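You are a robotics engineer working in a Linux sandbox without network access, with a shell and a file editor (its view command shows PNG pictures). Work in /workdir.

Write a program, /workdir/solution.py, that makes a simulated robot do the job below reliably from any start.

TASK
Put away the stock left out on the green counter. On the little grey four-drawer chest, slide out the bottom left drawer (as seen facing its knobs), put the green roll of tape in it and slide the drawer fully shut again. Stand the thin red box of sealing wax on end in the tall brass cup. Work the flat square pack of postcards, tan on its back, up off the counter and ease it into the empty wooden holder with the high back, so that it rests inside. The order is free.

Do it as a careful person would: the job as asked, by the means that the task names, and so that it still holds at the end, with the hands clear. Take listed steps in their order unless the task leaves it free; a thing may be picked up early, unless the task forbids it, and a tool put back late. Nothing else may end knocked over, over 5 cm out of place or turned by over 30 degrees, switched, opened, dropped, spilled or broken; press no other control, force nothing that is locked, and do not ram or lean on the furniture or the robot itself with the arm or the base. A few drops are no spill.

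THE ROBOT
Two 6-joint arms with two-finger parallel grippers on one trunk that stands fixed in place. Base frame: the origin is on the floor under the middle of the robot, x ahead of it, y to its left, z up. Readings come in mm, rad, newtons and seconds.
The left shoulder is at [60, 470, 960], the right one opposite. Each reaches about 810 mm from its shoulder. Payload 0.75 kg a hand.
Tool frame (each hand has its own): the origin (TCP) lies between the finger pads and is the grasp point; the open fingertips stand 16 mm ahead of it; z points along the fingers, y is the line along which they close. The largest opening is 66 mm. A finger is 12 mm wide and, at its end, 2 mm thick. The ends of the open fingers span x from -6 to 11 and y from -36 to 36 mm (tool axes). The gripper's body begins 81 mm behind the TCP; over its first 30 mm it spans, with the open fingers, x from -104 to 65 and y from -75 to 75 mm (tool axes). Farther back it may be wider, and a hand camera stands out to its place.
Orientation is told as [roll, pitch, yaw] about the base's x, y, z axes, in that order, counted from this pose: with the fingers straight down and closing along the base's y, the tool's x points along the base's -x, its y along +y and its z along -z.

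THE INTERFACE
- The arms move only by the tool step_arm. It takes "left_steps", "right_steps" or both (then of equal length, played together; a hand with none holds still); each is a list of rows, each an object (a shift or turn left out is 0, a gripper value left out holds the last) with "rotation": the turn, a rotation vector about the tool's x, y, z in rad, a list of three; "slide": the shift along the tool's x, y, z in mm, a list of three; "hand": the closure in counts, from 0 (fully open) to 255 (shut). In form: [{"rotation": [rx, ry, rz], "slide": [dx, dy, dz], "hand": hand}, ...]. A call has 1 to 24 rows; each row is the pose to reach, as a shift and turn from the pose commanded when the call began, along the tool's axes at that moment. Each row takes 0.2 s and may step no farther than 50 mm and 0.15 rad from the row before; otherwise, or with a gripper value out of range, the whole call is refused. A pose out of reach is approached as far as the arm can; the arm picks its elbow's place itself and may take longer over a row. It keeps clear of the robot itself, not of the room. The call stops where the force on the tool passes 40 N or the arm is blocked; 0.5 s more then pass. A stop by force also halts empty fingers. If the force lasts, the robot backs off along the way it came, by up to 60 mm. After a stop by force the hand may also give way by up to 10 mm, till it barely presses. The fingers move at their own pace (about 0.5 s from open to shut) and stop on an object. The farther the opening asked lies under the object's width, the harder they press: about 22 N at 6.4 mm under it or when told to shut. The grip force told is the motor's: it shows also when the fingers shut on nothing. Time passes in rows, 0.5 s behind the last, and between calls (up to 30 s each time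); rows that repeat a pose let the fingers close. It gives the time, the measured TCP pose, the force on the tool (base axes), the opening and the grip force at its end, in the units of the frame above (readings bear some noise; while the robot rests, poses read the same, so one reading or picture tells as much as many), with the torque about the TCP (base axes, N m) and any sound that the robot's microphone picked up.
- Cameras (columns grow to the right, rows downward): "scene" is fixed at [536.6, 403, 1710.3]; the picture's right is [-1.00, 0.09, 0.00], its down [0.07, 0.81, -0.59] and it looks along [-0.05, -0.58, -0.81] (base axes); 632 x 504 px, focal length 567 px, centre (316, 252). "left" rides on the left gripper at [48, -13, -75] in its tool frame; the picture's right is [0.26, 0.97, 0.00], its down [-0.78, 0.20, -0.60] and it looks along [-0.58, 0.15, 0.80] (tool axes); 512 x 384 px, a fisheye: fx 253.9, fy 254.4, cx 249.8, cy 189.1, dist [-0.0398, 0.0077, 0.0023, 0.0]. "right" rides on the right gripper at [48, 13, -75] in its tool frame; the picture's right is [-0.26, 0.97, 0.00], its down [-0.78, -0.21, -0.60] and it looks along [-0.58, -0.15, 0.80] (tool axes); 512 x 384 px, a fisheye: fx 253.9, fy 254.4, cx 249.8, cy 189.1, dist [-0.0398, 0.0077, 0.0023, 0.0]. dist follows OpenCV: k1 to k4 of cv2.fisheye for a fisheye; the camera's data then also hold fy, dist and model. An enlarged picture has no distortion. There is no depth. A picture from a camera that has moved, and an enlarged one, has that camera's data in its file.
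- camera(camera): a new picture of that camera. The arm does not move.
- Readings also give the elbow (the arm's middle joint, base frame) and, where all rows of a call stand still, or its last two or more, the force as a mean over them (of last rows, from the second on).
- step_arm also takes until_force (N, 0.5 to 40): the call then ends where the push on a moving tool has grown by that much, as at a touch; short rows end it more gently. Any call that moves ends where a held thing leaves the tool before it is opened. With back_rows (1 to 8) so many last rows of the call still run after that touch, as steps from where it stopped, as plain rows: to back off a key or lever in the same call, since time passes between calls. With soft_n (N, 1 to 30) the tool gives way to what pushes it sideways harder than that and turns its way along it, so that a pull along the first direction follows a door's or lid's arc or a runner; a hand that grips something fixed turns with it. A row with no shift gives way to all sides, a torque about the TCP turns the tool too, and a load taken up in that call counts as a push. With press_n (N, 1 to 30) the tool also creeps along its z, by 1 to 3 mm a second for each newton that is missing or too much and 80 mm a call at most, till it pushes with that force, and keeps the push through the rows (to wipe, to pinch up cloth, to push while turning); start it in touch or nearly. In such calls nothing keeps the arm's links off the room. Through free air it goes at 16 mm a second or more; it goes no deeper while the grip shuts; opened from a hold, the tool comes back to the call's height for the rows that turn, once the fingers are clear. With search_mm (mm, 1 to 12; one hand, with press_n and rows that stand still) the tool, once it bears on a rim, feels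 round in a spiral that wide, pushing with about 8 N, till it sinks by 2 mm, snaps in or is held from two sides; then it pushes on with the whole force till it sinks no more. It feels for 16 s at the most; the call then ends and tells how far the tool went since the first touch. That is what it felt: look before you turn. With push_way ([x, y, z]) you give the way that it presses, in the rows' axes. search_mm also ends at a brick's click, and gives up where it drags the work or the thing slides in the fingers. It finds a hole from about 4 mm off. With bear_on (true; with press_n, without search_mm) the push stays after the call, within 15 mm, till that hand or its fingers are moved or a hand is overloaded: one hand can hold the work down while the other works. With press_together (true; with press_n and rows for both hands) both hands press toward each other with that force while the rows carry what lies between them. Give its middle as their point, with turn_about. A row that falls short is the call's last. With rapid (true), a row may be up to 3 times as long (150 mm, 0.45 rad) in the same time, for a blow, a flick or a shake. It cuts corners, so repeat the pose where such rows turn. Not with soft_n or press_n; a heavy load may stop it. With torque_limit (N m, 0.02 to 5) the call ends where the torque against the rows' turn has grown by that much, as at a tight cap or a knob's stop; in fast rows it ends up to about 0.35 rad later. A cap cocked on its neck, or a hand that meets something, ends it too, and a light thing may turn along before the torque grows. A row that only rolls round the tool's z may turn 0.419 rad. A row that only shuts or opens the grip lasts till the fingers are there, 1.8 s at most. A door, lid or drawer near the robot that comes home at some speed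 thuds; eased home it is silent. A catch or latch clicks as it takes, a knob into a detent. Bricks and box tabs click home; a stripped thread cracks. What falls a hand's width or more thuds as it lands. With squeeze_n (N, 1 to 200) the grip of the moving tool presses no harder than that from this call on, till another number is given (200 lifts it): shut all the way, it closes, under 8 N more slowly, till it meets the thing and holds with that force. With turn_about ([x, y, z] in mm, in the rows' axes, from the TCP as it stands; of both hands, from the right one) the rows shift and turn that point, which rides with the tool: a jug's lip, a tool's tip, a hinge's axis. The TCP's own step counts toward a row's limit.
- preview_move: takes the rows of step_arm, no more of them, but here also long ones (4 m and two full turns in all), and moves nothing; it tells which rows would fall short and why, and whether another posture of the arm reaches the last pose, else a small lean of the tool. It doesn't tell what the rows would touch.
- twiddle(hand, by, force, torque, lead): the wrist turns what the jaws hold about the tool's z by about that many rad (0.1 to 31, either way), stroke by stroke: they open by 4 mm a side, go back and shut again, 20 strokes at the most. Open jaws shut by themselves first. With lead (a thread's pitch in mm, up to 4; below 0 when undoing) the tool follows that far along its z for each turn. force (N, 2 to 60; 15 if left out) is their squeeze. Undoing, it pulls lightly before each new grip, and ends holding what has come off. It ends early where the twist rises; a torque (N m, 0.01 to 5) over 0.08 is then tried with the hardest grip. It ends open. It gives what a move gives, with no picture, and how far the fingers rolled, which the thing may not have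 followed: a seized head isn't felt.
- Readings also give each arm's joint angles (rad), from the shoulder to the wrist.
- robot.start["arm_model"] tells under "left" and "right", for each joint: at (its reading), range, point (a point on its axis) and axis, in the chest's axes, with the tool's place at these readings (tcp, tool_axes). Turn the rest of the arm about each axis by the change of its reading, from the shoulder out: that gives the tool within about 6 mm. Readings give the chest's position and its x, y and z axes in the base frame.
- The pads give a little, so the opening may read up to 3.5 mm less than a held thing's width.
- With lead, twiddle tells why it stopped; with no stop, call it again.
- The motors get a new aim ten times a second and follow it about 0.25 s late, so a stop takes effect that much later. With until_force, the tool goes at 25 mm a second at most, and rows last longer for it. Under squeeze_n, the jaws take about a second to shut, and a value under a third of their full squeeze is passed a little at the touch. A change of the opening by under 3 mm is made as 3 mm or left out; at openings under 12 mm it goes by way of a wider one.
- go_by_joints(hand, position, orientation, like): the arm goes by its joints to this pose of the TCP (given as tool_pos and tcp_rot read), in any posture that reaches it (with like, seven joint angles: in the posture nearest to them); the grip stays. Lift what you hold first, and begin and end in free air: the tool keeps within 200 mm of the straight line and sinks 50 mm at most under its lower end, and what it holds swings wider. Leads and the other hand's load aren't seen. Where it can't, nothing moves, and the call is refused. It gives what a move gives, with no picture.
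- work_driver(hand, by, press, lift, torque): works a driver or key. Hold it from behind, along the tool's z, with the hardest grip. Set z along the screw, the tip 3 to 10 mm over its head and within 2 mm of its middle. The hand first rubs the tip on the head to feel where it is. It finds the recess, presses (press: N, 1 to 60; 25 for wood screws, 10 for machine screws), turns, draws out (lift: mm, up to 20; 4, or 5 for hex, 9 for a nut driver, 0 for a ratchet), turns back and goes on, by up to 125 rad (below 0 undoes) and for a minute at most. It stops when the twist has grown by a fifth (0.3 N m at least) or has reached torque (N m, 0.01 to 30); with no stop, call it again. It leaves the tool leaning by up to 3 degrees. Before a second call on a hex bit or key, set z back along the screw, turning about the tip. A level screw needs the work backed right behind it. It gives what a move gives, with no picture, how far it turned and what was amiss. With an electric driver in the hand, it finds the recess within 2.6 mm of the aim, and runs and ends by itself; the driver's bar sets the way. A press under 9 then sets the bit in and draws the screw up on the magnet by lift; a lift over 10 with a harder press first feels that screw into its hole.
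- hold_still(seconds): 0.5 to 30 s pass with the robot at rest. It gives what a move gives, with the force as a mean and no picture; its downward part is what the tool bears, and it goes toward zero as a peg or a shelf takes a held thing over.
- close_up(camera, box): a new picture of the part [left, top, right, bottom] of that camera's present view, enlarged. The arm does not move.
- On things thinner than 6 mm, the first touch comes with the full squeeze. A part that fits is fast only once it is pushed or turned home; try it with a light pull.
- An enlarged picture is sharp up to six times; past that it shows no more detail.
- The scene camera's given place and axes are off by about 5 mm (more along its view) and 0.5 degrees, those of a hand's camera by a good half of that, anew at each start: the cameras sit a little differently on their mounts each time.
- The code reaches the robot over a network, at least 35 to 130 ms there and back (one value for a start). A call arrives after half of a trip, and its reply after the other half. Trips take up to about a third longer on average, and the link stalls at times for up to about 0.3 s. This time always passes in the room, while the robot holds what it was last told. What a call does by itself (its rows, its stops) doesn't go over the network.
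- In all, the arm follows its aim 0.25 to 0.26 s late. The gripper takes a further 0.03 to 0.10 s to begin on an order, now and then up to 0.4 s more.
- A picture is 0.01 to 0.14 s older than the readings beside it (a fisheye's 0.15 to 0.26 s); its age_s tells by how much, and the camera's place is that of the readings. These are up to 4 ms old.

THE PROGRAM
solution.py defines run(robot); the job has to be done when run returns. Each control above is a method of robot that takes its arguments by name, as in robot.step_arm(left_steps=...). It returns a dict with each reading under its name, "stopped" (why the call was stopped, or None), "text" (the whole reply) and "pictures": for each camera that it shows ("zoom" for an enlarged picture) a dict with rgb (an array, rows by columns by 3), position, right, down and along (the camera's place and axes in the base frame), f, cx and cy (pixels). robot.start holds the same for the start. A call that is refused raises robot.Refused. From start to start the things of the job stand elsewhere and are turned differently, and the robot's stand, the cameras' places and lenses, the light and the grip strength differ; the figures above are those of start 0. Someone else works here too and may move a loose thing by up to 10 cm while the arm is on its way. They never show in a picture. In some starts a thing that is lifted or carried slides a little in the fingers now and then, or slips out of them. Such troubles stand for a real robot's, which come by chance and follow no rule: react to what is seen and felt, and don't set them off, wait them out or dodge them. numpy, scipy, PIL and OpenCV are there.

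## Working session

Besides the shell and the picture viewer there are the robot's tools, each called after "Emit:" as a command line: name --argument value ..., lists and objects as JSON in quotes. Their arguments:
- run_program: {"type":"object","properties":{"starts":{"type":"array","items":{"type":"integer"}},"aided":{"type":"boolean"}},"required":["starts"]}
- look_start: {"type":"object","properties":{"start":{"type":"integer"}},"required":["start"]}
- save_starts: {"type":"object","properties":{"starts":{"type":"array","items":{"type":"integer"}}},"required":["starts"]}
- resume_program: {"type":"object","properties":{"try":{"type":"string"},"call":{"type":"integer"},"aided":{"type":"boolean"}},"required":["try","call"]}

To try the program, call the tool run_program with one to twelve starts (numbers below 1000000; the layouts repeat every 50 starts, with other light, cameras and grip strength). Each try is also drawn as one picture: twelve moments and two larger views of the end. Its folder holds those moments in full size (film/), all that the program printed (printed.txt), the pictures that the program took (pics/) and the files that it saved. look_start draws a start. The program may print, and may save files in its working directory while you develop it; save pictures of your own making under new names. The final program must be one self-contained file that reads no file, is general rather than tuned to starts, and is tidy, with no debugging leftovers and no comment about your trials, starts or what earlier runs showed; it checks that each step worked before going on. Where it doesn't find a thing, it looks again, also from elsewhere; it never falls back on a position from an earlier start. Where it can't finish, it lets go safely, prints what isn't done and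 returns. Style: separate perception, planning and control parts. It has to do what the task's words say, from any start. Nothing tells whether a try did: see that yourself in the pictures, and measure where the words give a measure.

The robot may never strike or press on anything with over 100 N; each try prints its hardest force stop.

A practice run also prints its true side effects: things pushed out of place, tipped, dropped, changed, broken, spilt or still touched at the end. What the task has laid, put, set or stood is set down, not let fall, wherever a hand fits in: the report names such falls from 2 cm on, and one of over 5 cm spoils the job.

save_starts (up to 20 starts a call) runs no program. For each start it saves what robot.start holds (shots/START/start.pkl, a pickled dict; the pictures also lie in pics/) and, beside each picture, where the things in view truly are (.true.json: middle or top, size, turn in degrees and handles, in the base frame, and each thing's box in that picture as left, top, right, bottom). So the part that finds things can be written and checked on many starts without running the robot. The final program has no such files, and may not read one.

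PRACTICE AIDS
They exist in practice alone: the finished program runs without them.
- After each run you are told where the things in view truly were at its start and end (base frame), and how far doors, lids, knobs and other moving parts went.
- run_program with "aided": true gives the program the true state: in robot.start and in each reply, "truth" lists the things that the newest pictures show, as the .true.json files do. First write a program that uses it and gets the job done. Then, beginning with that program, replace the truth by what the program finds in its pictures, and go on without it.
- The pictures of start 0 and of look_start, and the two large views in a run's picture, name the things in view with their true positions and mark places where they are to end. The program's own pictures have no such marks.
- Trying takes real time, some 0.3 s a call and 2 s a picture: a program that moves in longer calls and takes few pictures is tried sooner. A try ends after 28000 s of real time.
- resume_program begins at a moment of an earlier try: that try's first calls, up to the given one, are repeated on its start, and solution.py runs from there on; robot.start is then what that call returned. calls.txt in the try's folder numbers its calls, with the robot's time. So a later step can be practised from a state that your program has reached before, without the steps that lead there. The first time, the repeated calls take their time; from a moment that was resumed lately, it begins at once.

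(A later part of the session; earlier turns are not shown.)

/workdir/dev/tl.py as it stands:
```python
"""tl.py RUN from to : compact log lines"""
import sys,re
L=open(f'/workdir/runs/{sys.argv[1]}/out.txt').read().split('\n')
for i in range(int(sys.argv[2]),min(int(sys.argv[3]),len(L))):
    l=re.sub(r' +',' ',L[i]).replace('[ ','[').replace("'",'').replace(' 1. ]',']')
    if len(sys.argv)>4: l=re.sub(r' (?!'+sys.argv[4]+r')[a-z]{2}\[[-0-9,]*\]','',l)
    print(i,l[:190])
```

```bash
cd /workdir/dev; cat parts/p5*.py; cat parts/p6*.py | head -230
```

```text
# ======================================================================================================
# Planning: room to move, and ways through it
# ======================================================================================================

BODY_MARGIN = 8.0
ARM_MARGIN = 15.0
TRAVEL_MARGIN = 22.0
AMPLE = 30.0
JOINT_REACH = np.array([600, 600, 450, 170, 200, 110])
CHANCE = np.random.default_rng(0)


def joint_line(corners, step):
    """Joint angles along straight lines through the corners (the first left out), about a step of the hand apart."""
    return np.concatenate([np.linspace(a, b, int(length((b - a) * JOINT_REACH) / step) + 2)[1:]
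                           for a, b in zip(corners, corners[1:])])


def distance_from(belief, name):
    into = inverse(belief[name])
    return lambda points: SHAPES[name].distance(carry(into, points))


class Room:
    """What one arm has to keep clear of, with its fingers opened to a gap and with or without what it holds."""

    def __init__(self, belief, side, gap=None, load=True, ignore=()):
        self.belief, self.side, self.arm = belief, side, ARMS[side]
        self.flex = from_twist(belief.state(side))
        held = belief.held(side)
        self.balls = self.arm.hand_balls(belief.gap[side] if gap is None else gap)
        self.balls[-len(self.arm.body):, 3] += BODY_MARGIN
        if held and load:
            skin = carry(inverse(belief[side]) @ belief[held], SHAPES[held].skin)
            self.balls = np.r_[self.balls, np.c_[skin, np.zeros(len(skin))]]
        centres, radii = belief.balls(OTHER[side])
        self.obstacles = [ROBOT_STAND.distance]
        if OTHER[side] not in ignore:
            self.obstacles.append(lambda points: (length(points[..., None, :] - centres) - radii).min(-1) - ARM_MARGIN)
        self.obstacles += [distance_from(belief, name) for name in belief.things()
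                           if name not in (*ignore, held) and belief.parent(name) not in ignore]

    def joints(self, tools):
        return self.arm.solve(tools @ inverse(self.flex))

    def clearance(self, q):
        """The least distance from anything, for each row of joint angles."""
        links, link_radii = self.arm.link_balls(q)
        centres = np.concatenate([links, carry(self.arm.tool(q) @ self.flex, self.balls[:, :3])], -2)
        radii = np.r_[link_radii + BODY_MARGIN, self.balls[:, 3]]
        middles = centres.mean(0)
        reaches = radii + length(centres - middles).max(0) + AMPLE
        clearance = np.full(len(q), AMPLE)
        for distance in self.obstacles:
            near = distance(middles) < reaches
            if near.any():
                clearance = np.minimum(clearance, (distance(centres[:, near]) - radii[near]).min(-1))
        return clearance

    def ease(self, *stages, margin=0):
        """For each candidate, the least of its stages' clearances over the margin and joint leeways (0.01 rad = 1 mm).

        The stages follow each other, so no joint may have to go the long way round between them.
        """
        joints = [self.joints(tools) for tools in stages]
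        ease = 100 * np.min([np.minimum(self.arm.leeway(q), 2.5 - np.abs(q - joints[0]).max(-1)) for q in joints], axis=0)
        for q in joints:
            open_still = np.flatnonzero(ease > 0)
            for first in range(0, len(open_still), 400):
                chunk = open_still[first:first + 400]
                ease[chunk] = np.minimum(ease[chunk], self.clearance(q[chunk]) - margin)
        return ease

    def effort(self, tools):
        """A small cost for the way from where the arm is."""
        return length((self.joints(tools) - self.belief.links(self.side)) * JOINT_REACH) / 200

    def run(self, tools, ways, margin, most, step=4.0):
        """How far each tool pose can go along its way with this ease; below zero if it lacks that from the start."""
        spare = self.ease(tools, margin=margin)
        run, going = np.minimum(spare, 0), np.flatnonzero(spare > 0)
        for distance in np.arange(step, most + step, step):
            ahead = self.ease(pose(distance * ways[going]) @ tools[going], margin=margin)
            run[going] += step * spare[going] / (spare[going] - np.minimum(ahead, 0))
            spare[going] = ahead
            going = going[ahead > 0]
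        return run

    def route(self, goal):
        """Corners of a free way in joint space from where the arm is to the goal; straight if that will do."""
        start = self.belief.links(self.side)
        ways = [[start, goal]]
        for spread, count in itertools.product((0.12, 0.25, 0.45), (1, 2)):
            for _ in range(60):
                mixes = np.sort(CHANCE.uniform(0, 1, (count, 1)), axis=0)
                vias = start + (goal - start) * mixes + spread * (CHANCE.normal(size=(count, 6)) - np.eye(6)[1])
                if self.arm.leeway(vias).min() > 0:
                    ways.append([start, *vias, goal])
        ways.sort(key=lambda corners: length(np.diff(corners, axis=0) * JOINT_REACH).sum())
        ends = self.clearance(np.array([start, goal]))
        for corners in ways:
            path = joint_line(corners, 25)
            from_ends = length((path[:, None] - [start, goal]) * JOINT_REACH)
            if (self.clearance(path) > np.minimum((ends - 2 + 0.15 * from_ends).min(1), TRAVEL_MARGIN)).all():
                return corners
        raise Setback(f"the {self.side} arm has no free way")


def optimise(merit, bounds, rounds=10, count=160):
    """The best values within their bounds and their merit, by the cross-entropy method; merit takes an array of each."""
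    low, high = np.transpose(bounds)
    samples = CHANCE.uniform(low, high, (8 * count, len(low)))
    for _ in range(rounds):
        merits = merit(*samples.T)
        best = samples[np.argsort(-merits)[:count // 8]]
        fresh = CHANCE.multivariate_normal(best[:count // 16].mean(0), 1.5 * np.atleast_2d(np.cov(best.T)), count)
        samples = np.r_[best[:count // 16], np.clip(fresh, low, high)]
    return merits.max(), best[0]


def best_plan(what, merit, bounds, *choices, least=0):
    """The choices and values, in that order, with the most merit, which has to pass the least."""
    outcomes = [(*optimise(functools.partial(merit, *chosen), bounds), chosen) for chosen in itertools.product(*choices)]
    most, values, chosen = max(outcomes, key=lambda outcome: outcome[0])
    if most <= least:
        raise NoRoom(f"there is no room to {what}")
    return (*chosen, *values)


def rated(ease, cost, enough=8.0):
    """Merit of a candidate: more for ease up to enough, less for cost, and not above zero without room."""
    return np.where(ease > 0, np.maximum(100 + 2 * np.minimum(ease, enough) - cost, 1), ease)


def heading_to(side, point):
    return azimuth(point - ARMS[side].shoulder)


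def backed(tools, distance):
    return tools @ shift(z=-distance)


def raised(poses, height):
    return shift(z=height) @ poses


def pinch(depth=0):
    """The tool's pose from a point that lies between its pads, this far behind the fingertips."""
    return shift(-3.5, 0, depth - FINGERTIP)


# ======================================================================================================
# Planning: where to hold each thing and how to bring it to its place
# ======================================================================================================

# The arm, its tool's pose in the thing's frame, the gap to come with and the width that the fingers will meet.
Grasp = collections.namedtuple("Grasp", "side grip gap width")
# The arm and its tool's poses: clear of a thing, near it, touching it, any number moving it, and clear again.
Shove = collections.namedtuple("Shove", "side tools")

STAND_OFF = 60.0
KNOB_GAP, SHOVE_GAP = 26.0, 50.0
CUP_PUSH, DRAG_PRESS = 34.0, 4.0
PACK_GRIP_DEPTH = 17.0
PACK_OVERHANG = 27.0
PACK_FOOT, PACK_TIPPING_LEAN = 16.0, 12.0
WAX_ENDS = [spin(2, end) @ spin(0, face) for end in (90, -90) for face in range(0, 360, 90)]
PACK_EDGES = [spin(2, edge) @ spin(0, face) for edge in range(0, 360, 90) for face in (0, 180)]


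def half_size(half, frame):
    return np.abs(half @ frame[:3, :3])


def plan_rest(belief, side):
    """A pose out of the other arm's way, from which the hand's camera overlooks the counter."""
    room, sign = Room(belief, side, ignore=[OTHER[side]]), ARMS[side].sign

    def tool(x, y, z):
        return shift(x, -sign * y, z) @ aim(20 * sign, 70)

    def merit(x, y, z):
        return rated(room.ease(tool(x, y, z)), (abs(x - 260) + abs(y - 290) + abs(z - 1100)) / 10, AMPLE)

    return tool(*best_plan("rest the arm", merit, [(180, 320), (220, 340), (1030, 1150)]))


def plan_way_out(belief, side):
    """A pose a little away from where the tool is, along the way that gains room fastest."""
    room, tool = Room(belief, side), belief[side]
    ways = np.stack(grid(*[np.linspace(-1, 1, 5)] * 3), -1)
    ways = unit(ways[(length(ways) > 0.9) & (ways[:, 2] >= 0)])
    gains = sum(np.minimum(room.ease(pose(ways * distance) @ tool), distance) / np.sqrt(distance)
                for distance in (3, 6, 12, 20, 32, 50))
    return pose(50 * ways[np.argmax(gains + 2 * ways @ (Z - tool[:3, 2]))]) @ tool


def plan_lookout(belief, point):
    """An arm, an empty one if possible, and a tool pose from which its camera looks down on the point from nearby."""
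    rooms = {side: Room(belief, side, gap=None if belief.held(side) else FULL_GAP, ignore=[OTHER[side]]) for side in ARMS}

    def tool(side, heading, pitch, distance):
        sight = pose(point) @ aim(heading_to(side, point) + heading, pitch)
        return backed(sight, distance) @ spin(1, 12) @ pose(-ARMS[side].camera[:3, 3])

    def merit(side, heading, pitch, distance):
        cost = abs(pitch - 62) / 2 + abs(heading) / 10 + distance / 15 + length(point - ARMS[side].shoulder) / 50
        return rated(rooms[side].ease(tool(side, heading, pitch, distance)), cost + 40 * bool(belief.held(side)), AMPLE)

    side, *values = best_plan("look closely", merit, [(-40, 40), (25, 75), (230, 420)], ARMS)
    return side, tool(side, *values)


def search_spots(belief, name):
    """Points to look at when a thing is missing: where it was last, where it belongs, and all over the counter."""
    known = [other for other in (name, HOMES.get(name, [name])[0]) if other in belief.ties]
    spots = carry(belief["counter"], np.stack(grid((100, 300), (250, 450, 650, 850), [0]), -1))
    return [middle_of(belief, other) for other in dict.fromkeys(known)] + list(spots)


def middle_of(belief, name):
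    return carry(belief[name], SHAPES[name].skin).mean(0)


def plan_put_down(belief, side):
    """A tool pose that lays the held thing on a free spot of the counter where the left arm can take it well."""
    name = belief.held(side)
    hold, front = inverse(belief[name]) @ belief[side], belief["counter"][0, 3]
    opened, loaded = Room(belief, side, gap=belief.gap[side] + 12, load=False), Room(belief, side, ignore=["counter"])
    taker = Room(belief, "left", gap=FULL_GAP, load=False, ignore=[name, "right"])
    bottoms = [np.eye(4), spin(0, 180)] + [spin(1, 90), spin(1, -90)] * (name == "wax")

    def laid(bottom, x, y, heading, tilt):
        level = spin(2, -azimuth((bottom @ hold)[:3, 2])) @ bottom
        turned = spin(2, heading) @ spin(1, np.maximum(tilt, 0)) @ level
        return shift(front + x, y, COUNTER_TOP + 0.5 - carry(turned, SHAPES[name].skin)[..., 2].min(-1)) @ turned

    def merit(bottom, x, y, heading, tilt):
        thing = laid(bottom, x, y, heading, tilt)
        tool, toward = thing @ hold, heading_to("left", thing[:, :3, 3])
        ease = np.minimum(opened.ease(tool, raised(tool, 40), backed(tool, 40), margin=-4), loaded.ease(tool, margin=10))
        taking = backed(pose(thing[:, :3, 3]) @ aim(toward, 40), 55)
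        askew = np.abs(np.sin(np.radians(azimuth(thing[:, :3, 1]) - toward))) * (name == "wax")
        handy = np.clip(taker.ease(taking, backed(taking, STAND_OFF)), -20, 20)
        return rated(ease, np.maximum(tilt, 0) + 30 * askew + (20 - handy) / 2 + abs(y - 70) / 15 + abs(x - 100) / 10)

    bounds = [(75, 130), (-250, 250), (-180, 180), (-30, 60)]
    return laid(*best_plan(f"put the {name} down", merit, bounds, bottoms)) @ hold


# ---- The drawer and the tape

def drawer_at(extension):
    return shift(-np.asarray(extension)) @ DRAWER_SHUT


def drawer_extension(belief):
    return DRAWER_SHUT[0, 3] - belief.within_parent("drawer")[0, 3]


def plan_knob_grasp(belief, extension, least=0):
    sides = [side for side in ARMS if not belief.held(side)]
    rooms = {side: Room(belief, side, gap=KNOB_GAP, ignore=["drawer"]) for side in sides}
    ends = belief["drawer"], belief["chest"] @ drawer_at(extension)

    def grip(heading, pitch, roll):
        return pose(KNOB) @ aim(heading, pitch, roll) @ pinch(5.5)

    def merit(side, heading, pitch, roll):
        stages = [backed(end @ grip(heading, pitch, roll), back) for end in ends for back in (0, STAND_OFF)]
        cost = abs(heading) / 2 + abs(pitch - 33) / 4 + abs(roll) / 8 + (side == "left")
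        return rated(rooms[side].ease(*stages), cost)

    side, *values = best_plan("take the knob", merit, [(-22, 22), (22, 58), (-40, 40)], sides, least=least)
    return Grasp(side, grip(*values), KNOB_GAP, 2 * KNOB_RADIUS)


def cup_before_drawer(belief):
    if not belief.knows("cup"):
        return False
    x, y, _ = (inverse(belief["chest"] @ DRAWER_SHUT) @ belief["cup"])[:3, 3]
    return -220 < x < 0 and abs(y) < 125


def plan_cup_push(belief):
    """A shove that pushes the cup by its foot, between the open fingertips, a little out of the drawer's way."""
    cup = belief["cup"][:3, 3]
    aside, touch = np.sign(cup[1] - belief["drawer"][1, 3]), np.sqrt(CUP_OUTER ** 2 - SHOVE_GAP ** 2 / 4) + 3
    rooms = {side: (Room(belief, side, gap=SHOVE_GAP), Room(belief, side, gap=SHOVE_GAP, ignore=["cup"])) for side in ARMS}
    others = [distance_from(belief, name) for name in belief.things() if name not in ("cup", "wax", "counter")]

    def tools(heading, pitch):
        start = pose(cup) @ spin(2, aside * heading) @ shift(-touch, 0, 18)
        near, touching, far = (start @ shift(way) @ aim(0, pitch) @ pinch() for way in (-12, 0, CUP_PUSH))
        return [backed(near, 45), near, touching, far, backed(far, 45)]

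    def merit(side, heading, pitch):
        stages = tools(heading, pitch)
        moved = (stages[3] - stages[2])[:, None, :3, 3] + carry(belief["cup"], SHAPES["cup"].skin)
        free = np.min([distance(moved).min(-1) for distance in others], axis=0)
        ease = np.min([rooms[side][0].ease(*stages[:2]), rooms[side][1].ease(*stages), free], axis=0)
        return rated(ease, abs(heading - 72) / 3 + abs(pitch - 45) / 6)

    side, *values = best_plan("push the cup aside", merit, [(50, 110), (25, 62)], ARMS)
    return Shove(side, tools(*values))


def plan_tape_grasp(belief, least=0, any_arm=False):
    """Across the roll where it lies flat, by its faces where it stands on its rim; the right arm is to post it."""
    tape = belief["tape"]
    flat = abs(tape[2, 2]) > 0.7
    sides = list(ARMS) if any_arm else ["left" if flat else "right"]
    gap, width = (FULL_GAP, 2 * TAPE_OUTER) if flat else (40, 2 * TAPE_HALF)
    rooms = {side: Room(belief, side, gap=gap) for side in sides}

    def tool(side, heading, pitch):
        if flat:
            return pose(tape[:3, 3]) @ aim(heading_to(side, tape[:3, 3]) + heading, pitch) @ pinch(3.5)
        return pose(tape[:3, 3]) @ aim(azimuth(tape[:3, 2]) + 90 * np.sign(heading), pitch) @ pinch(-9)

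    def merit(side, heading, pitch):
        grasp = tool(side, heading, pitch)
        ease = np.minimum(rooms[side].ease(grasp, margin=-4), rooms[side].ease(backed(grasp, STAND_OFF), raised(grasp, 40)))
        return rated(ease, abs(pitch - 55) / 5 + abs(heading) / 20)

    side, *values = best_plan("take the tape", merit, [(-100, 100), (35, 90)], sides, least=least)
    return Grasp(side, inverse(tape) @ tool(side, *values), gap, width)


def plan_handover(belief, giver):
    """Where the giver shows the tape, low over the counter, and how the other hand takes it by its faces."""
    taker, held = OTHER[giver], inverse(belief[giver]) @ belief["tape"]
    outward = azimuth(held[2, :3])
    rooms = Room(belief, giver, ignore=[taker]), Room(belief, taker, gap=40, ignore=[giver, "tape"])
    front = belief["counter"][0, 3]

    def showing(x, y, z, heading, pitch, roll):
        return shift(front + x, y, COUNTER_TOP + z) @ aim(ARMS[giver].sign * heading, pitch, roll)

    def grip(flip, angle):
        return aim(outward + 180 + angle, 0, flip) @ pinch(12 - TAPE_OUTER)

    def merit(flip, angle, x, y, z, *turns):
        giving = showing(x, y, z, *turns)
        taking = giving @ held @ grip(flip, angle)
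        ease = np.minimum(rooms[0].ease(giving, backed(giving, 50)), rooms[1].ease(taking, backed(taking, STAND_OFF)))
        return rated(ease, z / 5 + abs(angle) / 4 + np.maximum(130 - x, 0) / 6, 20)

    flip, angle, *values = best_plan("hand the tape over", merit, [(-30, 30), (50, 220), (-120, 120), (50, 200), (20, 110),
                                                                 (5, 85), (-100, 100)], (90, -90))
    return showing(*values), Grasp(taker, grip(flip, angle), 40, 2 * TAPE_HALF)


def plan_posting(belief, side):
    """Tool poses in the drawer's frame, from above its mouth to as deep in it as the tape can be brought."""
    room, drawer = Room(belief, side, gap=2 * TAPE_HALF + 6), belief["drawer"]
    middle = (inverse(belief[side]) @ belief["tape"])[:3, 3]

    def entry(quarter, x, y, heading, pitch, roll, way_heading, way_pitch):
        way = aim(way_heading, way_pitch)[..., :3, 2]
        return pose(-36 * way) @ shift(x, y, DRAWER_RIM) @ aim(heading, pitch, quarter + roll) @ pose(-middle), way

    def run(*values):
        tool, way = entry(*values)
        return room.run(drawer @ tool, way @ drawer[:3, :3].T, 2.5, 76)

    def merit(*values):
        tool, way = entry(*values)
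        return (run(*values) - 36) * -way[..., 2] - room.effort(drawer @ tool)

    values = best_plan("put the tape into the drawer", merit, [(14, 32), (-10, 10), (-55, 55), (30, 80), (-40, 40),
                                                              (-40, 40), (45, 85)], (-135, -45, 45, 135))
    tool, way = entry(*values)
    return pose(way * np.array([0, 0.3, 1])[:, None] * run(*np.array(values)[:, None])) @ tool


# ---- The wax

WAX_SETTING = [(-75, 75), (0, 12), (0, 12), (0, 12), (0, 30)]
```

```bash
cd /workdir/dev; cat parts/p6*.py | tail -n +231; python3 tl.py 019_start132 160 215 | cut -c1-260
```

```text
def wax_into_cup(belief, side, grip, heading, offset, lean, drop, entry_lean):
    """Tool poses from above the cup down into it, and their cost; the grip is counted from the wax's upper end."""
    cup = belief["cup"][:3, 3]
    facing = pose(cup) @ spin(2, heading_to(side, cup))
    level = spin(1, 90) @ grip
    upright = spin(2, heading - azimuth(level[..., :3, 2])) @ shift(z=WAX_HALF[1]) @ level
    foot = CUP_FLOOR + drop + WAX_HALF[2] * np.sin(np.radians(lean))
    stages = [facing @ shift(-offset * part, 0, foot * part + (CUP_HEIGHT + 32) * (1 - part))
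              @ spin(1, -lean * part - entry_lean * (1 - part)) @ upright for part in np.linspace(0, 1, 5)]
    return stages, abs(heading) / 40 + offset / 4 + lean / 3 + drop + entry_lean / 12


def wax_ends(belief):
    """Frames of the wax whose x runs along it and whose z points up, or whose x points down if it stands on end."""
    return [end for end in WAX_ENDS if (belief["wax"] @ end)[2, 2] - (belief["wax"] @ end)[2, 0] > 0.6]


def wax_gap(end):
    return min(2 * half_size(WAX_HALF, end)[1] + 28, FULL_GAP)


def wax_grip(end, roll, pitch, along, below):
    x, _, z = half_size(WAX_HALF, end)
    return shift(along - x, 0, z - np.minimum(below, 2 * z - 4)) @ aim(0, pitch, roll) @ pinch()


def wax_grasp(side, end, *grip):
    return Grasp(side, end @ wax_grip(end, *grip), wax_gap(end), 2 * half_size(WAX_HALF, end)[1])


def wax_grasp_ease(belief, side, end, hold):
    room, tool = Room(belief, side, gap=wax_gap(end)), belief["wax"] @ end @ hold
    return np.minimum(room.ease(tool, margin=-3), room.ease(backed(tool, STAND_OFF), raised(tool, 40)))


def plan_wax_grasp(belief, least=0):
    """Near one end and aslant, so that the same hold will stand the box in the cup."""

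    def merit(side, end, roll, pitch, along, below, *setting):
        hold = wax_grip(end, roll, pitch, along, below)
        stages, cost = wax_into_cup(belief, side, hold, *setting)
        ease = np.minimum(wax_grasp_ease(belief, side, end, hold),
                          Room(belief, side, gap=wax_gap(end) - 18, ignore=["wax"]).ease(*stages))
        overlap = np.minimum(along / np.maximum(np.cos(np.radians(pitch)), 0.01), below / np.sin(np.radians(pitch)))
        return rated(ease, cost + np.maximum(24 - overlap, 0) + np.maximum(18 - np.minimum(along, below), 0))

    return wax_grasp(*best_plan("stand the wax in the cup", merit, [(10, 135), (12, 40), (10, 32), *WAX_SETTING],
                                ["left"], wax_ends(belief), (0, 180), least=least)[:6])


def plan_wax_lift(belief):
    """From above and near the middle, only to move the box."""

    def merit(side, end, roll, pitch, along, below):
        ease = wax_grasp_ease(belief, side, end, wax_grip(end, roll, pitch, along, below))
        return rated(ease, abs(pitch - 80) / 6 + (WAX_HALF[1] - along) / 4 + (26 - below) / 3)

    return wax_grasp(*best_plan("lift the wax", merit, [(30, 90), (20, WAX_HALF[1]), (14, 26)],
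                                ARMS, wax_ends(belief), (0, 180)))


def plan_wax_setting(belief, side):
    """Tool poses in the cup's frame that stand the held wax in it."""
    hold = inverse(belief["wax"]) @ belief[side]
    hold = min((inverse(end) @ hold for end in WAX_ENDS), key=lambda grip: grip[0, 3])
    room = Room(belief, side, gap=belief.gap[side] + 10, load=False)
    loaded = Room(belief, side)

    def merit(*setting):
        stages, cost = wax_into_cup(belief, side, hold, *setting)
        return rated(np.minimum(room.ease(*stages), loaded.ease(*stages[:-1], margin=3)), cost + room.effort(stages[0]))

    stages = wax_into_cup(belief, side, hold, *best_plan("stand the wax in the cup", merit, WAX_SETTING))[0]
    return inverse(belief["cup"]) @ np.array(stages)


# ---- The pack of postcards

PACK_SETTING = [(-35, PACK_TIPPING_LEAN), (-50, PACK_TIPPING_LEAN)]


def near_edge(pack):
    """The pack's frame turned so that z is up and x points from the edge nearest the robot to the far one."""
    return max(PACK_EDGES, key=lambda edge: (pack @ edge)[0, 0] + (pack @ edge)[2, 2])


def pack_in_holder(height, face, lean):
    """In the holder's frame, the pose of a pack that stands with its x down and leans toward the high back."""
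    foot = shift(0, PACK_FOOT, HOLDER_FLOOR + PACK_HALF[2] * np.abs(np.sin(np.radians(lean))))
    return foot @ spin(0, -np.asarray(lean)) @ spin(2, face) @ spin(1, 90) @ shift(-height / 2)


def pack_into_holder(height, grip, face, lean, hand_lean):
    """Tool poses that set the pack down at a lean, the gap to open to, and tool poses that then tip it over."""
    standing = pack_in_holder(height, face, lean) @ grip
    setting = [raised(standing, 100), raised(standing, 40), standing]
    slant = np.radians(PACK_TIPPING_LEAN + 8 - np.minimum(hand_lean, lean))
    gap = np.minimum(13 * np.tan(slant) + 2 * PACK_HALF[2] / np.cos(slant) + 12, FULL_GAP)
    tipping = []
    for part in (0, 0.5, 1):
        pack = pack_in_holder(height, face, lean + part * (PACK_TIPPING_LEAN - lean))
        hand = pack_in_holder(height, face, lean + part * np.minimum(hand_lean - lean, 0))
        front = -np.sign(face)
        tip = pack @ shift(PACK_GRIP_DEPTH - 2 - height / 2, grip[..., 1, 3] + FINGERTIP * grip[..., 1, 2], front * PACK_HALF[2])
        turned = (hand @ grip)[..., :3, :3]
        tipping.append(pose(tip[..., :3, 3] - front * hand[..., :3, 2] * np.asarray(gap / 2)[..., None], turned) @ pinch())
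    return setting, gap, tipping


def rate_pack_setting(belief, side, height, grip, face, lean, hand_lean):
    setting, _, tipping = pack_into_holder(height, grip, face, lean, hand_lean)
    holder = belief["holder"]
    ease = np.minimum(Room(belief, side, gap=10, load=False, ignore=["pack"]).ease(*(holder @ tool for tool in setting)),
                      Room(belief, side, gap=26, load=False, ignore=["pack"]).ease(
                          holder @ tipping[-1], backed(holder @ tipping[-1], 40), margin=-4))
    return ease, (PACK_TIPPING_LEAN - lean) / 5 + (PACK_TIPPING_LEAN - np.minimum(hand_lean, lean)) / 5


def plan_pack_drag(belief):
    """A shove that draws the pack along under the fingertips till it juts out over the counter's front."""
    edge = near_edge(belief["pack"])
    flat, (x, _, z) = belief["pack"] @ edge, half_size(PACK_HALF, edge)
    rooms = {side: Room(belief, side, gap=SHOVE_GAP, ignore=["pack"]) for side in ARMS}
    others = [distance_from(belief, name) for name in belief.things() if name not in ("pack", "counter")]
    skin = carry(inverse(edge), SHAPES["pack"].skin)

    def packs(y):
        goal = np.stack(np.broadcast_arrays(belief["counter"][0, 3] + x - PACK_OVERHANG, y, flat[2, 3]), -1)
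        return [pose(flat[:3, 3] + part * (goal - flat[:3, 3])) @ spin(2, (1 - part ** 2) * azimuth(flat[:3, 0]))
                for part in np.linspace(0, 1, 6)]

    def tools(side, y, heading, pitch):
        touch = shift(8, 0, z) @ aim(heading_to(side, flat[:3, 3]) + heading, pitch) @ pinch()
        return [pack @ touch for pack in packs(y)]

    def merit(side, y, heading, pitch):
        stages = tools(side, y, heading, pitch)
        free = np.min([distance(carry(pack, skin)).min(-1) for pack in packs(y)[1:] for distance in others], axis=0)
        ease = np.minimum(rooms[side].ease(raised(stages[0], 40), *stages), free + 3)
        return rated(ease, abs(y - flat[1, 3]) / 20 + abs(y + 190) / 15 + abs(heading) / 15 + abs(pitch - 80) / 4)

    side, *values = best_plan("draw the pack to the edge", merit, [(-330, -60), (-70, 70), (45, 88)], ARMS)
    stages = np.array(tools(side, *values))
    return Shove(side, [raised(stages[0], 40), raised(stages[0], 8), *raised(stages, -DRAG_PRESS), raised(stages[-1], 40)])


def plan_pack_grasp(belief, least=0):
    """A grasp that hooks one finger under the overhang, and the tool's pose in the pack's frame once it is shut."""
    edge = near_edge(belief["pack"])
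    flat, (x, _, z) = belief["pack"] @ edge, half_size(PACK_HALF, edge)

    def hold(roll, angle, depth=PACK_GRIP_DEPTH):
        return shift(depth - x) @ aim(angle, 0, roll) @ pinch()

    def gap(tilt):
        return (PACK_GRIP_DEPTH * np.sin(np.radians(tilt)) + 2 * z) / np.cos(np.radians(tilt)) + 18

    def hook(roll, angle, tilt):
        return shift(-x, 0, -z) @ spin(1, tilt) @ shift(x, 0, gap(tilt) / 2 - 6) @ hold(roll, angle)

    def merit(side, roll, face, angle, tilt, *setting):
        ease, cost = rate_pack_setting(belief, side, 2 * x, hold(roll, angle), face, *setting)
        grasp = flat @ hook(roll, angle, tilt)
        reaching = Room(belief, side, gap=36, ignore=["pack"]).ease(grasp, backed(grasp, 35), raised(grasp, 80), margin=-4)
        return rated(np.minimum(ease, reaching), cost + abs(angle) / 8 + tilt / 4)

    side, roll, _, angle, tilt, *_ = best_plan("take the pack", merit, [(-50, 50), (8, 45), *PACK_SETTING],
                                               ["right"], (90, -90), (90, -90), least=least)
    lifted = shift(x, 0, -z) @ spin(1, tilt) @ shift(-x, 0, z) @ hold(roll, angle)
    return Grasp(side, edge @ hook(roll, angle, tilt), gap(tilt), 2 * z), edge @ lifted, edge @ hold(roll, angle)


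def plan_pack_setting(belief, side):
    """In the holder's frame: see pack_into_holder."""
    hold = inverse(belief["pack"]) @ belief[side]
    edge = min(PACK_EDGES, key=lambda edge: (inverse(edge) @ hold)[0, 3])
    height, grip = 2 * half_size(PACK_HALF, edge)[0], inverse(edge) @ hold

    def merit(*setting):
        return rated(*rate_pack_setting(belief, side, height, grip, *setting))

    return pack_into_holder(height, grip, *best_plan("stand the pack in the holder", merit, PACK_SETTING, (90, -90)))


160 == find pack (call 148)
161 PLAN rest the arm: 160 [260, 290, 1100] 0.3s
162  r 149 rows 23 to [259.7 -289.4 1100.7] err [-1.8 -1.6 0.7] F [7. 10. 6.] gap 26.5 
163 look 53 call 154 take_in [scene, scene, left, right] 9.8s {pack: 1.48} ch[3,4,1] ho[2,2,0] pa[2,3,1] wa[1,1,1] cu[2,3,0] ta[0,3,1]
164 == find holder (call 154)
165 look 54 call 158 take_in [scene, scene, left, right] 14.3s {holder: 1.1} ch[2,3,1] ho[1,1,0] pa[1,3,1] wa[1,1,1] cu[2,3,0] ta[0,3,1]
166 == with_room pack (call 158)
167 PLAN take the pack: 108 [right, 90, 90, 0, 30, 12, 11] 3.9s
168 == peel_pack right (call 158)
169 == reach pack right (call 158)
170  r 161 rows 21 to [188.2 -160.5 888.8] err [0.2 1.1 -0.2] F [-0. 2. 5.] gap 35.5 
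171 look 55 call 163 take_in [right, scene] 1.4s {} ch[2,3,1] ho[2,1,0] pa[1,3,1] wa[1,1,1] cu[2,3,0] ta[0,3,1]
172  r 164 rows 4 to [205.8 -159.7 877.4] err [0.6 0.9 -0.3] F [-2. 1. 6.] gap 35.5 
173 look 56 call 165 take_in [right] 0.5s {chest: -0.0} ch[2,3,1] ho[2,2,0] pa[2,3,1] wa[1,1,1] cu[2,3,0] ta[0,3,1]
174  r 166 rows 4 to [218.8 -159. 870.4] err [-0.3 0.4 0.2] F [-1. -10. 6.] gap 35.5 
175 look 57 call 167 take_in [right] 0.7s {chest: 0.0} ch[2,3,1] ho[2,2,0] pa[1,3,1] wa[1,1,1] cu[2,3,0] ta[0,3,1]
176  r 168 rows 1 to [218.3 -159.2 870.2] err [-0.3 0.9 -0.5] F [2. -2. 4.] gap 35.5 
177 == shut 6 (call 168)
178  gap 15.2
179  ! 170 step_arm stopped in row 5 (right hand): the held thing left the tool; the commanded pose is now the measured one []
180 SETBACK the right arm was stopped: stopped in row 5 (right hand): the held thing left the tool; the commanded pose is now the measured one
181  r 171 rows 12 to [228.2 -159.2 915.5] err [-6.3 -0.8 -24.9] F [2. -3. -2.] gap 9.8 touch
182 == shut (call 171)
183  gap 8.8
184  r 173 rows 9 to [228.1 -159.2 940.5] err [-0.7 -0.1 2.1] F [-0. -1. -10.] gap 6.2 touch
185 look 58 call 175 take_in [right, scene] 1.6s {} ch[2,4,1] ho[2,2,0] pa[1,4,0] wa[1,1,1] cu[2,3,0] ta[0,3,1]
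186 look 59 call 175 locate [right, scene] 0.4s (pack, 10, 0.52, [4.7 -0.1 51.9]) ch[2,4,1] ho[2,2,0] pa[1,4,0] wa[1,1,1] cu[2,3,0] ta[0,3,1]
187 == lower right holder (call 175)
188 PLAN stand the pack in the holder: 116 [-90, 12, 11] 2.6s
189  r 177 rows 25 to [415.7 -247.8 1065.4] err [-1.1 -0.8 -1.1] F [-15. -8. -9.] gap 6.0 
190 look 60 call 179 take_in [right, scene] 1.1s {} ch[2,4,1] ho[1,2,0] pa[0,3,0] wa[1,1,1] cu[2,4,0] ta[0,3,1]
191 look 61 call 179 locate [right, scene] 2.1s (pack, 10, 0.33, [5.4 -0.4 51.2]) ch[2,4,1] ho[1,2,0] pa[0,3,0] wa[1,1,1] cu[2,4,0] ta[0,3,1]
192 PLAN stand the pack in the holder: 116 [-90, 12, 11] 1.5s
193  r 180 rows 1 to [414.2 -247.4 1066.5] err [-0.8 -0.7 -0.1] F [17. 8. 6.] gap 6.0 
194 look 62 call 182 take_in [right, scene] 0.5s {} ch[2,4,1] ho[1,2,0] pa[1,3,-1] wa[1,1,1] cu[2,3,0] ta[-1,3,1]
195 look 63 call 182 locate [right, scene] 1.9s (pack, 10, 0.26, [4.9 -0.2 50.1]) ch[2,4,1] ho[1,2,0] pa[1,4,0] wa[1,1,1] cu[2,3,0] ta[-1,3,1]
196  r 183 rows 15 to [413.7 -247.3 1006.3] err [-0.3 -1.7 -3.2] F [3. 0. 6.] gap 6.0 
197  r 184 rows 1 to [413.7 -247.3 1006.3] err [-1. 0.1] F [7. 5. -3.] gap 6.0 
198 look 64 call 186 take_in [right, scene] 0.5s {} ch[2,3,1] ho[1,2,0] pa[1,2,0] wa[1,1,1] cu[2,3,0] ta[0,3,1]
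199 look 65 call 186 locate [right, scene] 4.5s (pack, 10, 0.41, [4.6 -0.2 50.9]) ch[2,3,1] ho[1,2,0] pa[1,2,0] wa[1,1,1] cu[2,3,0] ta[0,3,1]
200  r 187 rows 11 to [414.5 -247.1 966.9] err [-0.7 0.7] F [4. 2. 10.] gap 6.2 touch
201 PLAN stand the pack in the holder: 116 [90, 12, 11] 2.3s
202 == let_go right 21.121345581534428 (call 187)
203  ! 193 step_arm stopped in row 10 (right hand): the held thing left the tool; the commanded pose is now the measured one []
204 SETBACK the right arm was stopped: stopped in row 10 (right hand): the held thing left the tool; the commanded pose is now the measured one
205  r 194 rows 211 to [404.6 -257.2 967.4] err [0.9 5.3 1.7] F [2. 3. -2.] gap 21.4 touch
206 == recover (call 194)
207  r 195 rows 9 to [405.5 -229.6 1013.9] err [-1.3 -1.1 0.1] F [-12. -7. -6.] gap 20.9 touch
208 == stow_pack (call 195)
209 == find pack (call 195)
210 PLAN rest the arm: 160 [260, 290, 1100] 0.1s
211  r 196 rows 13 to [260. -290. 1100.] err [-0.4 -1.4 0. ] F [8. 7. 6.] gap 20.9 
212 look 66 call 201 take_in [scene, scene, left, right] 9.2s {holder: -0.51, pack: -0.49} {holder, pack} ch[2,3,1] wa[1,1,1] cu[2,3,0] ta[-1,3,1]
213 == look_closely pack (call 201)
214 PLAN look closely: 134 [right, -23, 62, 230] 0.3s
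```

```bash
cd /workdir; ls; ls runs/019_start132 | head; ls runs/019_start132/film runs/019_start131/film; cat /tmp/m.py; sed -n 185,200p runs/019_start132/calls.txt | cut -c1-200
```

```text
dev
pics
runs
shots
solution.py
start0
calls.txt
film
film.png
log.pkl
out.txt
pics
printed.txt
solution.py
runs/019_start131/film:
00_0s.png
01_24s.png
02_52s.png
03_78s.png
04_101s.png
05_138s.png
06_174s.png
07_222s.png
08_272s.png
09_323s.png
10_408s.png
11_490s.png

runs/019_start132/film:
00_0s.png
01_23s.png
02_50s.png
03_81s.png
04_107s.png
05_137s.png
06_198s.png
07_252s.png
08_296s.png
09_360s.png
10_463s.png
11_563s.png
from dv import *
import sys
run=sys.argv[1]; names=sys.argv[3:]
ims=[cv2.imread(f'/workdir/runs/{run}/pics/{n}.png')[...,::-1] for n in names]
ims=[cv2.resize(i,(512,int(512*i.shape[0]/i.shape[1]))) for i in ims]
save('/tmp/o.png',mont(ims,int(sys.argv[2]),names))
185 320.7 s camera
186 320.8 s close_up
187 325.4 s step_arm
188 327.5 s step_arm
189 332.9 s step_arm
190 338.3 s step_arm
191 343.6 s step_arm
192 349.1 s step_arm
193 352.0 s step_arm
194 352.8 s go_by_joints
195 355.4 s step_arm
196 358.6 s step_arm
197 359.8 s step_arm
198 359.8 s camera
199 359.9 s close_up
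200 360.0 s camera
```

```bash
cd /workdir/dev; python3 tl.py 019_start131 0 50 | cut -c1-220; python3 tl.py 019_start124 180 215 | cut -c1-260
```

```text
0 look 0 call 0 take_in [scene] 3.9s {chest: 0.36, holder: 0.28, cup: 0.37, pack: 0.36, wax: 0.47, tape: 0.42} ch[1,-5,0] ho[-1,-5,0] pa[-1,-5,1] wa[-2,-3,0] cu[1,-5,0] ta[-1,-4,1]
1 look 1 call 0 track [left, right] 1.8s set() ch[3,-4,0] ho[1,-4,0] pa[1,-4,1] wa[1,-2,0] cu[3,-3,0] ta[1,-3,1]
2 look 2 call 0 take_in [scene, left, right] 24.4s {chest: 0.78, holder: 0.69, cup: 0.66, pack: 1.51, wax: 1.0, tape: 1.07} ch[4,-4,0] ho[2,-4,0] pa[2,-4,1] wa[2,-2,0] cu[3,-3,0] ta[2,-3,1]
3 == survey (call 2)
4 PLAN rest the arm: 160 [260, 290, 1100] 0.3s
5  l 3 rows 16 to [260. 290.2 1099.9] err [0.4 -1.5 2.5] F [5. -8. 8.] gap 65.9 
6 PLAN rest the arm: 160 [260, 290, 1100] 0.3s
7  r 5 rows 18 to [260.3 -289.8 1100.6] err [0.1 0.2 -0.3] F [6. 9. 8.] gap 65.9 
8 look 3 call 9 take_in [scene, left, right] 40.6s {chest: 0.59, holder: 0.71, cup: 0.63, pack: 1.03, wax: 1.19, tape: 1.13} ch[5,-4,0] ho[3,-5,0] pa[3,-4,1] wa[3,-3,0] cu[5,-3,0] ta[3,-3,1]
9 == stow_wax (call 9)
10 == find wax (call 9)
11 look 4 call 13 take_in [scene, scene, left, right] 5.4s {wax: 1.69} ch[5,-4,0] ho[4,-5,0] pa[4,-4,1] wa[3,-3,0] cu[5,-4,0] ta[3,-3,1]
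12 == find cup (call 13)
13 look 5 call 17 take_in [scene, scene, left, right] 5.1s {cup: 0.95} ch[5,-4,0] ho[4,-5,0] pa[4,-4,1] wa[3,-3,0] cu[5,-4,0] ta[4,-3,1]
14 == with_room wax (call 17)
15 PLAN stand the wax in the cup: 114 [left, 180, 37, 19, 31, 0, 0, 2, 1, 5] 16.8s
16 == pick wax left (call 17)
17 == reach wax left (call 17)
18  l 19 rows 24 to [216.1 77.1 917.4] err [1.1 -0.9 0.6] F [-4. 24. -0.] gap 41.9 
19 look 6 call 21 take_in [left, scene] 0.6s {} ch[6,-4,0] ho[4,-5,0] pa[4,-4,1] wa[4,-3,0] cu[6,-4,0] ta[4,-4,1]
20  l 22 rows 6 to [229.7 101.5 895.3] err [0.4 -0.7 0.6] F [4. -23. -4.] gap 41.9 
21 look 7 call 23 take_in [left] 0.1s {} ch[6,-4,0] ho[4,-5,0] pa[4,-4,1] wa[4,-3,0] cu[6,-4,0] ta[4,-4,1]
22  l 24 rows 6 to [237.1 118.1 882.2] err [0.4 -0.7 -0.3] F [4. -21. -4.] gap 41.9 
23 look 8 call 25 take_in [left] 0.3s {} ch[6,-4,0] ho[4,-5,0] pa[4,-4,1] wa[4,-3,0] cu[5,-4,0] ta[4,-4,1]
24  l 26 rows 1 to [237. 117.7 882.6] err [-0.3 -0.3 -0.5] F [-1. 6. -3.] gap 41.9 
25 == shut 200 (call 26)
26  gap 13.1
27  l 28 rows 6 to [236. 117.1 917.1] err [0.4 -1.1 0.7] F [-0. 3. -9.] gap 13.1 touch
28 look 9 call 30 take_in [left, scene] 2.3s {} ch[6,-4,0] ho[5,-5,0] pa[4,-4,1] wa[4,-4,-3] cu[6,-4,0] ta[4,-4,1]
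29 look 10 call 30 locate [left, scene] 0.4s (wax, 10, 0.71, [29.9 0.2 39.8]) ch[6,-4,0] ho[5,-5,0] pa[4,-4,1] wa[4,-4,-3] cu[6,-4,0] ta[4,-4,1]
30 == lower left cup (call 30)
31 PLAN stand the wax in the cup: 112 [1, 1, 2, 0, 4] 1.6s
32  ! 31 step_arm stopped in row 8 (left hand): the held thing left the tool; the commanded pose is now the measured one []
33 SETBACK the left arm was stopped: stopped in row 8 (left hand): the held thing left the tool; the commanded pose is now the measured one
34  l 32 rows 17 to [542.6 150.7 1095.9] err [-227.3 -25.4 -95.6] F [1. -3. -0.] gap 0.0 
35 == recover (call 32)
36 == give_up wax (call 32)
37  l 34 rows 9 to [292.6 125.2 1044.8] err [-0.3 1. 1.5] F [2. 1. -10.] gap 14.1 touch
38 == stow_wax (call 34)
39 == find wax (call 34)
40 PLAN rest the arm: 160 [260, 290, 1100] 0.1s
41  l 35 rows 17 to [259.4 290.3 1100.4] err [-1.8 0.2 0.7] F [6. -9. 9.] gap 14.1 
42 look 11 call 40 take_in [scene, scene, left, right] 4.6s {wax: -1.23, tape: -0.75} {tape, wax} ch[6,-5,0] ho[5,-5,0] pa[4,-4,1] cu[6,-4,0]
43 == look_closely wax (call 40)
44 PLAN look closely: 137 [left, 0, 62, 230] 0.4s
45  l 41 rows 6 to [307.3 209.1 1027.3] err [0.4 0.3 0.7] F [-9. 8. -4.] gap 65.9 
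46 look 12 call 43 take_in [left, scene] 2.0s {wax: -0.47, tape: -0.35} {tape, wax} ch[6,-5,0] ho[5,-5,0] pa[4,-4,1] cu[6,-4,0]
47 == give_up wax (call 43)
48 == look_closely wax (call 43)
49 PLAN look closely: 132 [left, 0, 60, 230] 0.2s
180 == with_room pack (call 171)
181 PLAN take the pack: 108 [right, -90, 90, 0, 30, 12, 12] 4.8s
182 == peel_pack right (call 171)
183 == reach pack right (call 171)
184  r 173 rows 20 to [180.3 -157.6 888.1] err [0.8 1.8 2.2] F [-1. 1. 6.] gap 36.1 
185 look 58 call 175 take_in [right, scene] 0.7s {} ch[-4,-5,1] ho[-7,-6,0] pa[-6,-4,0] wa[-3,-5,0] cu[-2,-5,0] ta[-4,-6,1]
186  r 176 rows 5 to [197.8 -159.3 873. ] err [-0.5 0.8 0.4] F [-2. 1. 6.] gap 36.1 
187 look 59 call 177 take_in [right] 1.1s {cup: -0.12, pack: -0.06} {cup} ch[-4,-5,1] ho[-6,-6,0] pa[-6,-3,0] wa[-3,-4,0] ta[-4,-6,1]
188  ! 178 step_arm None ["right hand out of reach, approached as far as the arm can: row 2 (row 2: the arm would meet the robots body; short by 5.0 mm and 0.0 rad)"]
189 SETBACK the right arm was stopped: out of reach
190  r 179 rows 4 to [210.9 -158.9 867.7] err [-11.1 0. 3.6] F [-1. -3. -3.] gap 36.1 
191 == recover (call 179)
192  r 180 rows 9 to [155.1 -158.9 893.7] err [-0.9 0.1 1.5] F [2. 0. -10.] gap 36.1 touch
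193 == stow_pack (call 180)
194 == find pack (call 180)
195 PLAN rest the arm: 160 [260, 290, 1100] 0.1s
196  r 181 rows 19 to [259.7 -288.7 1098.9] err [-1. -1.8 2.4] F [2. 2. -7.] gap 36.1 
197 look 60 call 186 take_in [scene, scene, left, right] 13.9s {cup: 0.34, pack: 1.39} ch[-4,-5,1] ho[-6,-6,0] pa[-6,-3,0] wa[-3,-5,0] cu[-2,-5,0] ta[-4,-6,1]
198 == find holder (call 186)
199 look 61 call 190 take_in [scene, scene, left, right] 4.8s {holder: 1.0, cup: 0.35} ch[-4,-5,1] ho[-6,-6,0] pa[-6,-3,0] wa[-3,-5,0] cu[-2,-5,0] ta[-4,-6,1]
200 == with_room pack (call 190)
201 PLAN take the pack: 108 [right, 90, -90, 0, 30, 12, 12] 2.8s
202 == peel_pack right (call 190)
203 == reach pack right (call 190)
204  r 193 rows 22 to [180.7 -165.2 887.4] err [-0.3 0.1 -0.9] F [1. 1. 4.] gap 36.1 
205 look 62 call 195 take_in [right, scene] 0.9s {} ch[-5,-5,1] ho[-7,-5,0] pa[-6,-3,0] wa[-3,-5,0] cu[-3,-5,0] ta[-4,-6,1]
206  r 196 rows 4 to [196.7 -164.3 876.6] err [-0.8 0.3 -0.9] F [-1. -9. 5.] gap 36.1 
207 look 63 call 197 take_in [right] 0.3s {} ch[-5,-5,1] ho[-7,-5,0] pa[-6,-3,0] wa[-3,-5,0] cu[-3,-5,0] ta[-4,-6,1]
208  ! 198 step_arm None ["right hand out of reach, approached as far as the arm can: row 4 (row 4: the arm would meet the robots body; short by 5.0 mm and 0.0 rad)"]
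209 SETBACK the right arm was stopped: out of reach
210  r 199 rows 4 to [209.6 -164.2 870.4] err [-3.6 0.9 1.9] F [-1. 2. -4.] gap 36.1 
211 == recover (call 199)
212  r 200 rows 9 to [161.2 -163.3 894.7] err [-0.4 0.8 0.5] F [1. -1. -10.] gap 36.1 touch
213 == stow_pack (call 200)
214 == find pack (call 200)
```

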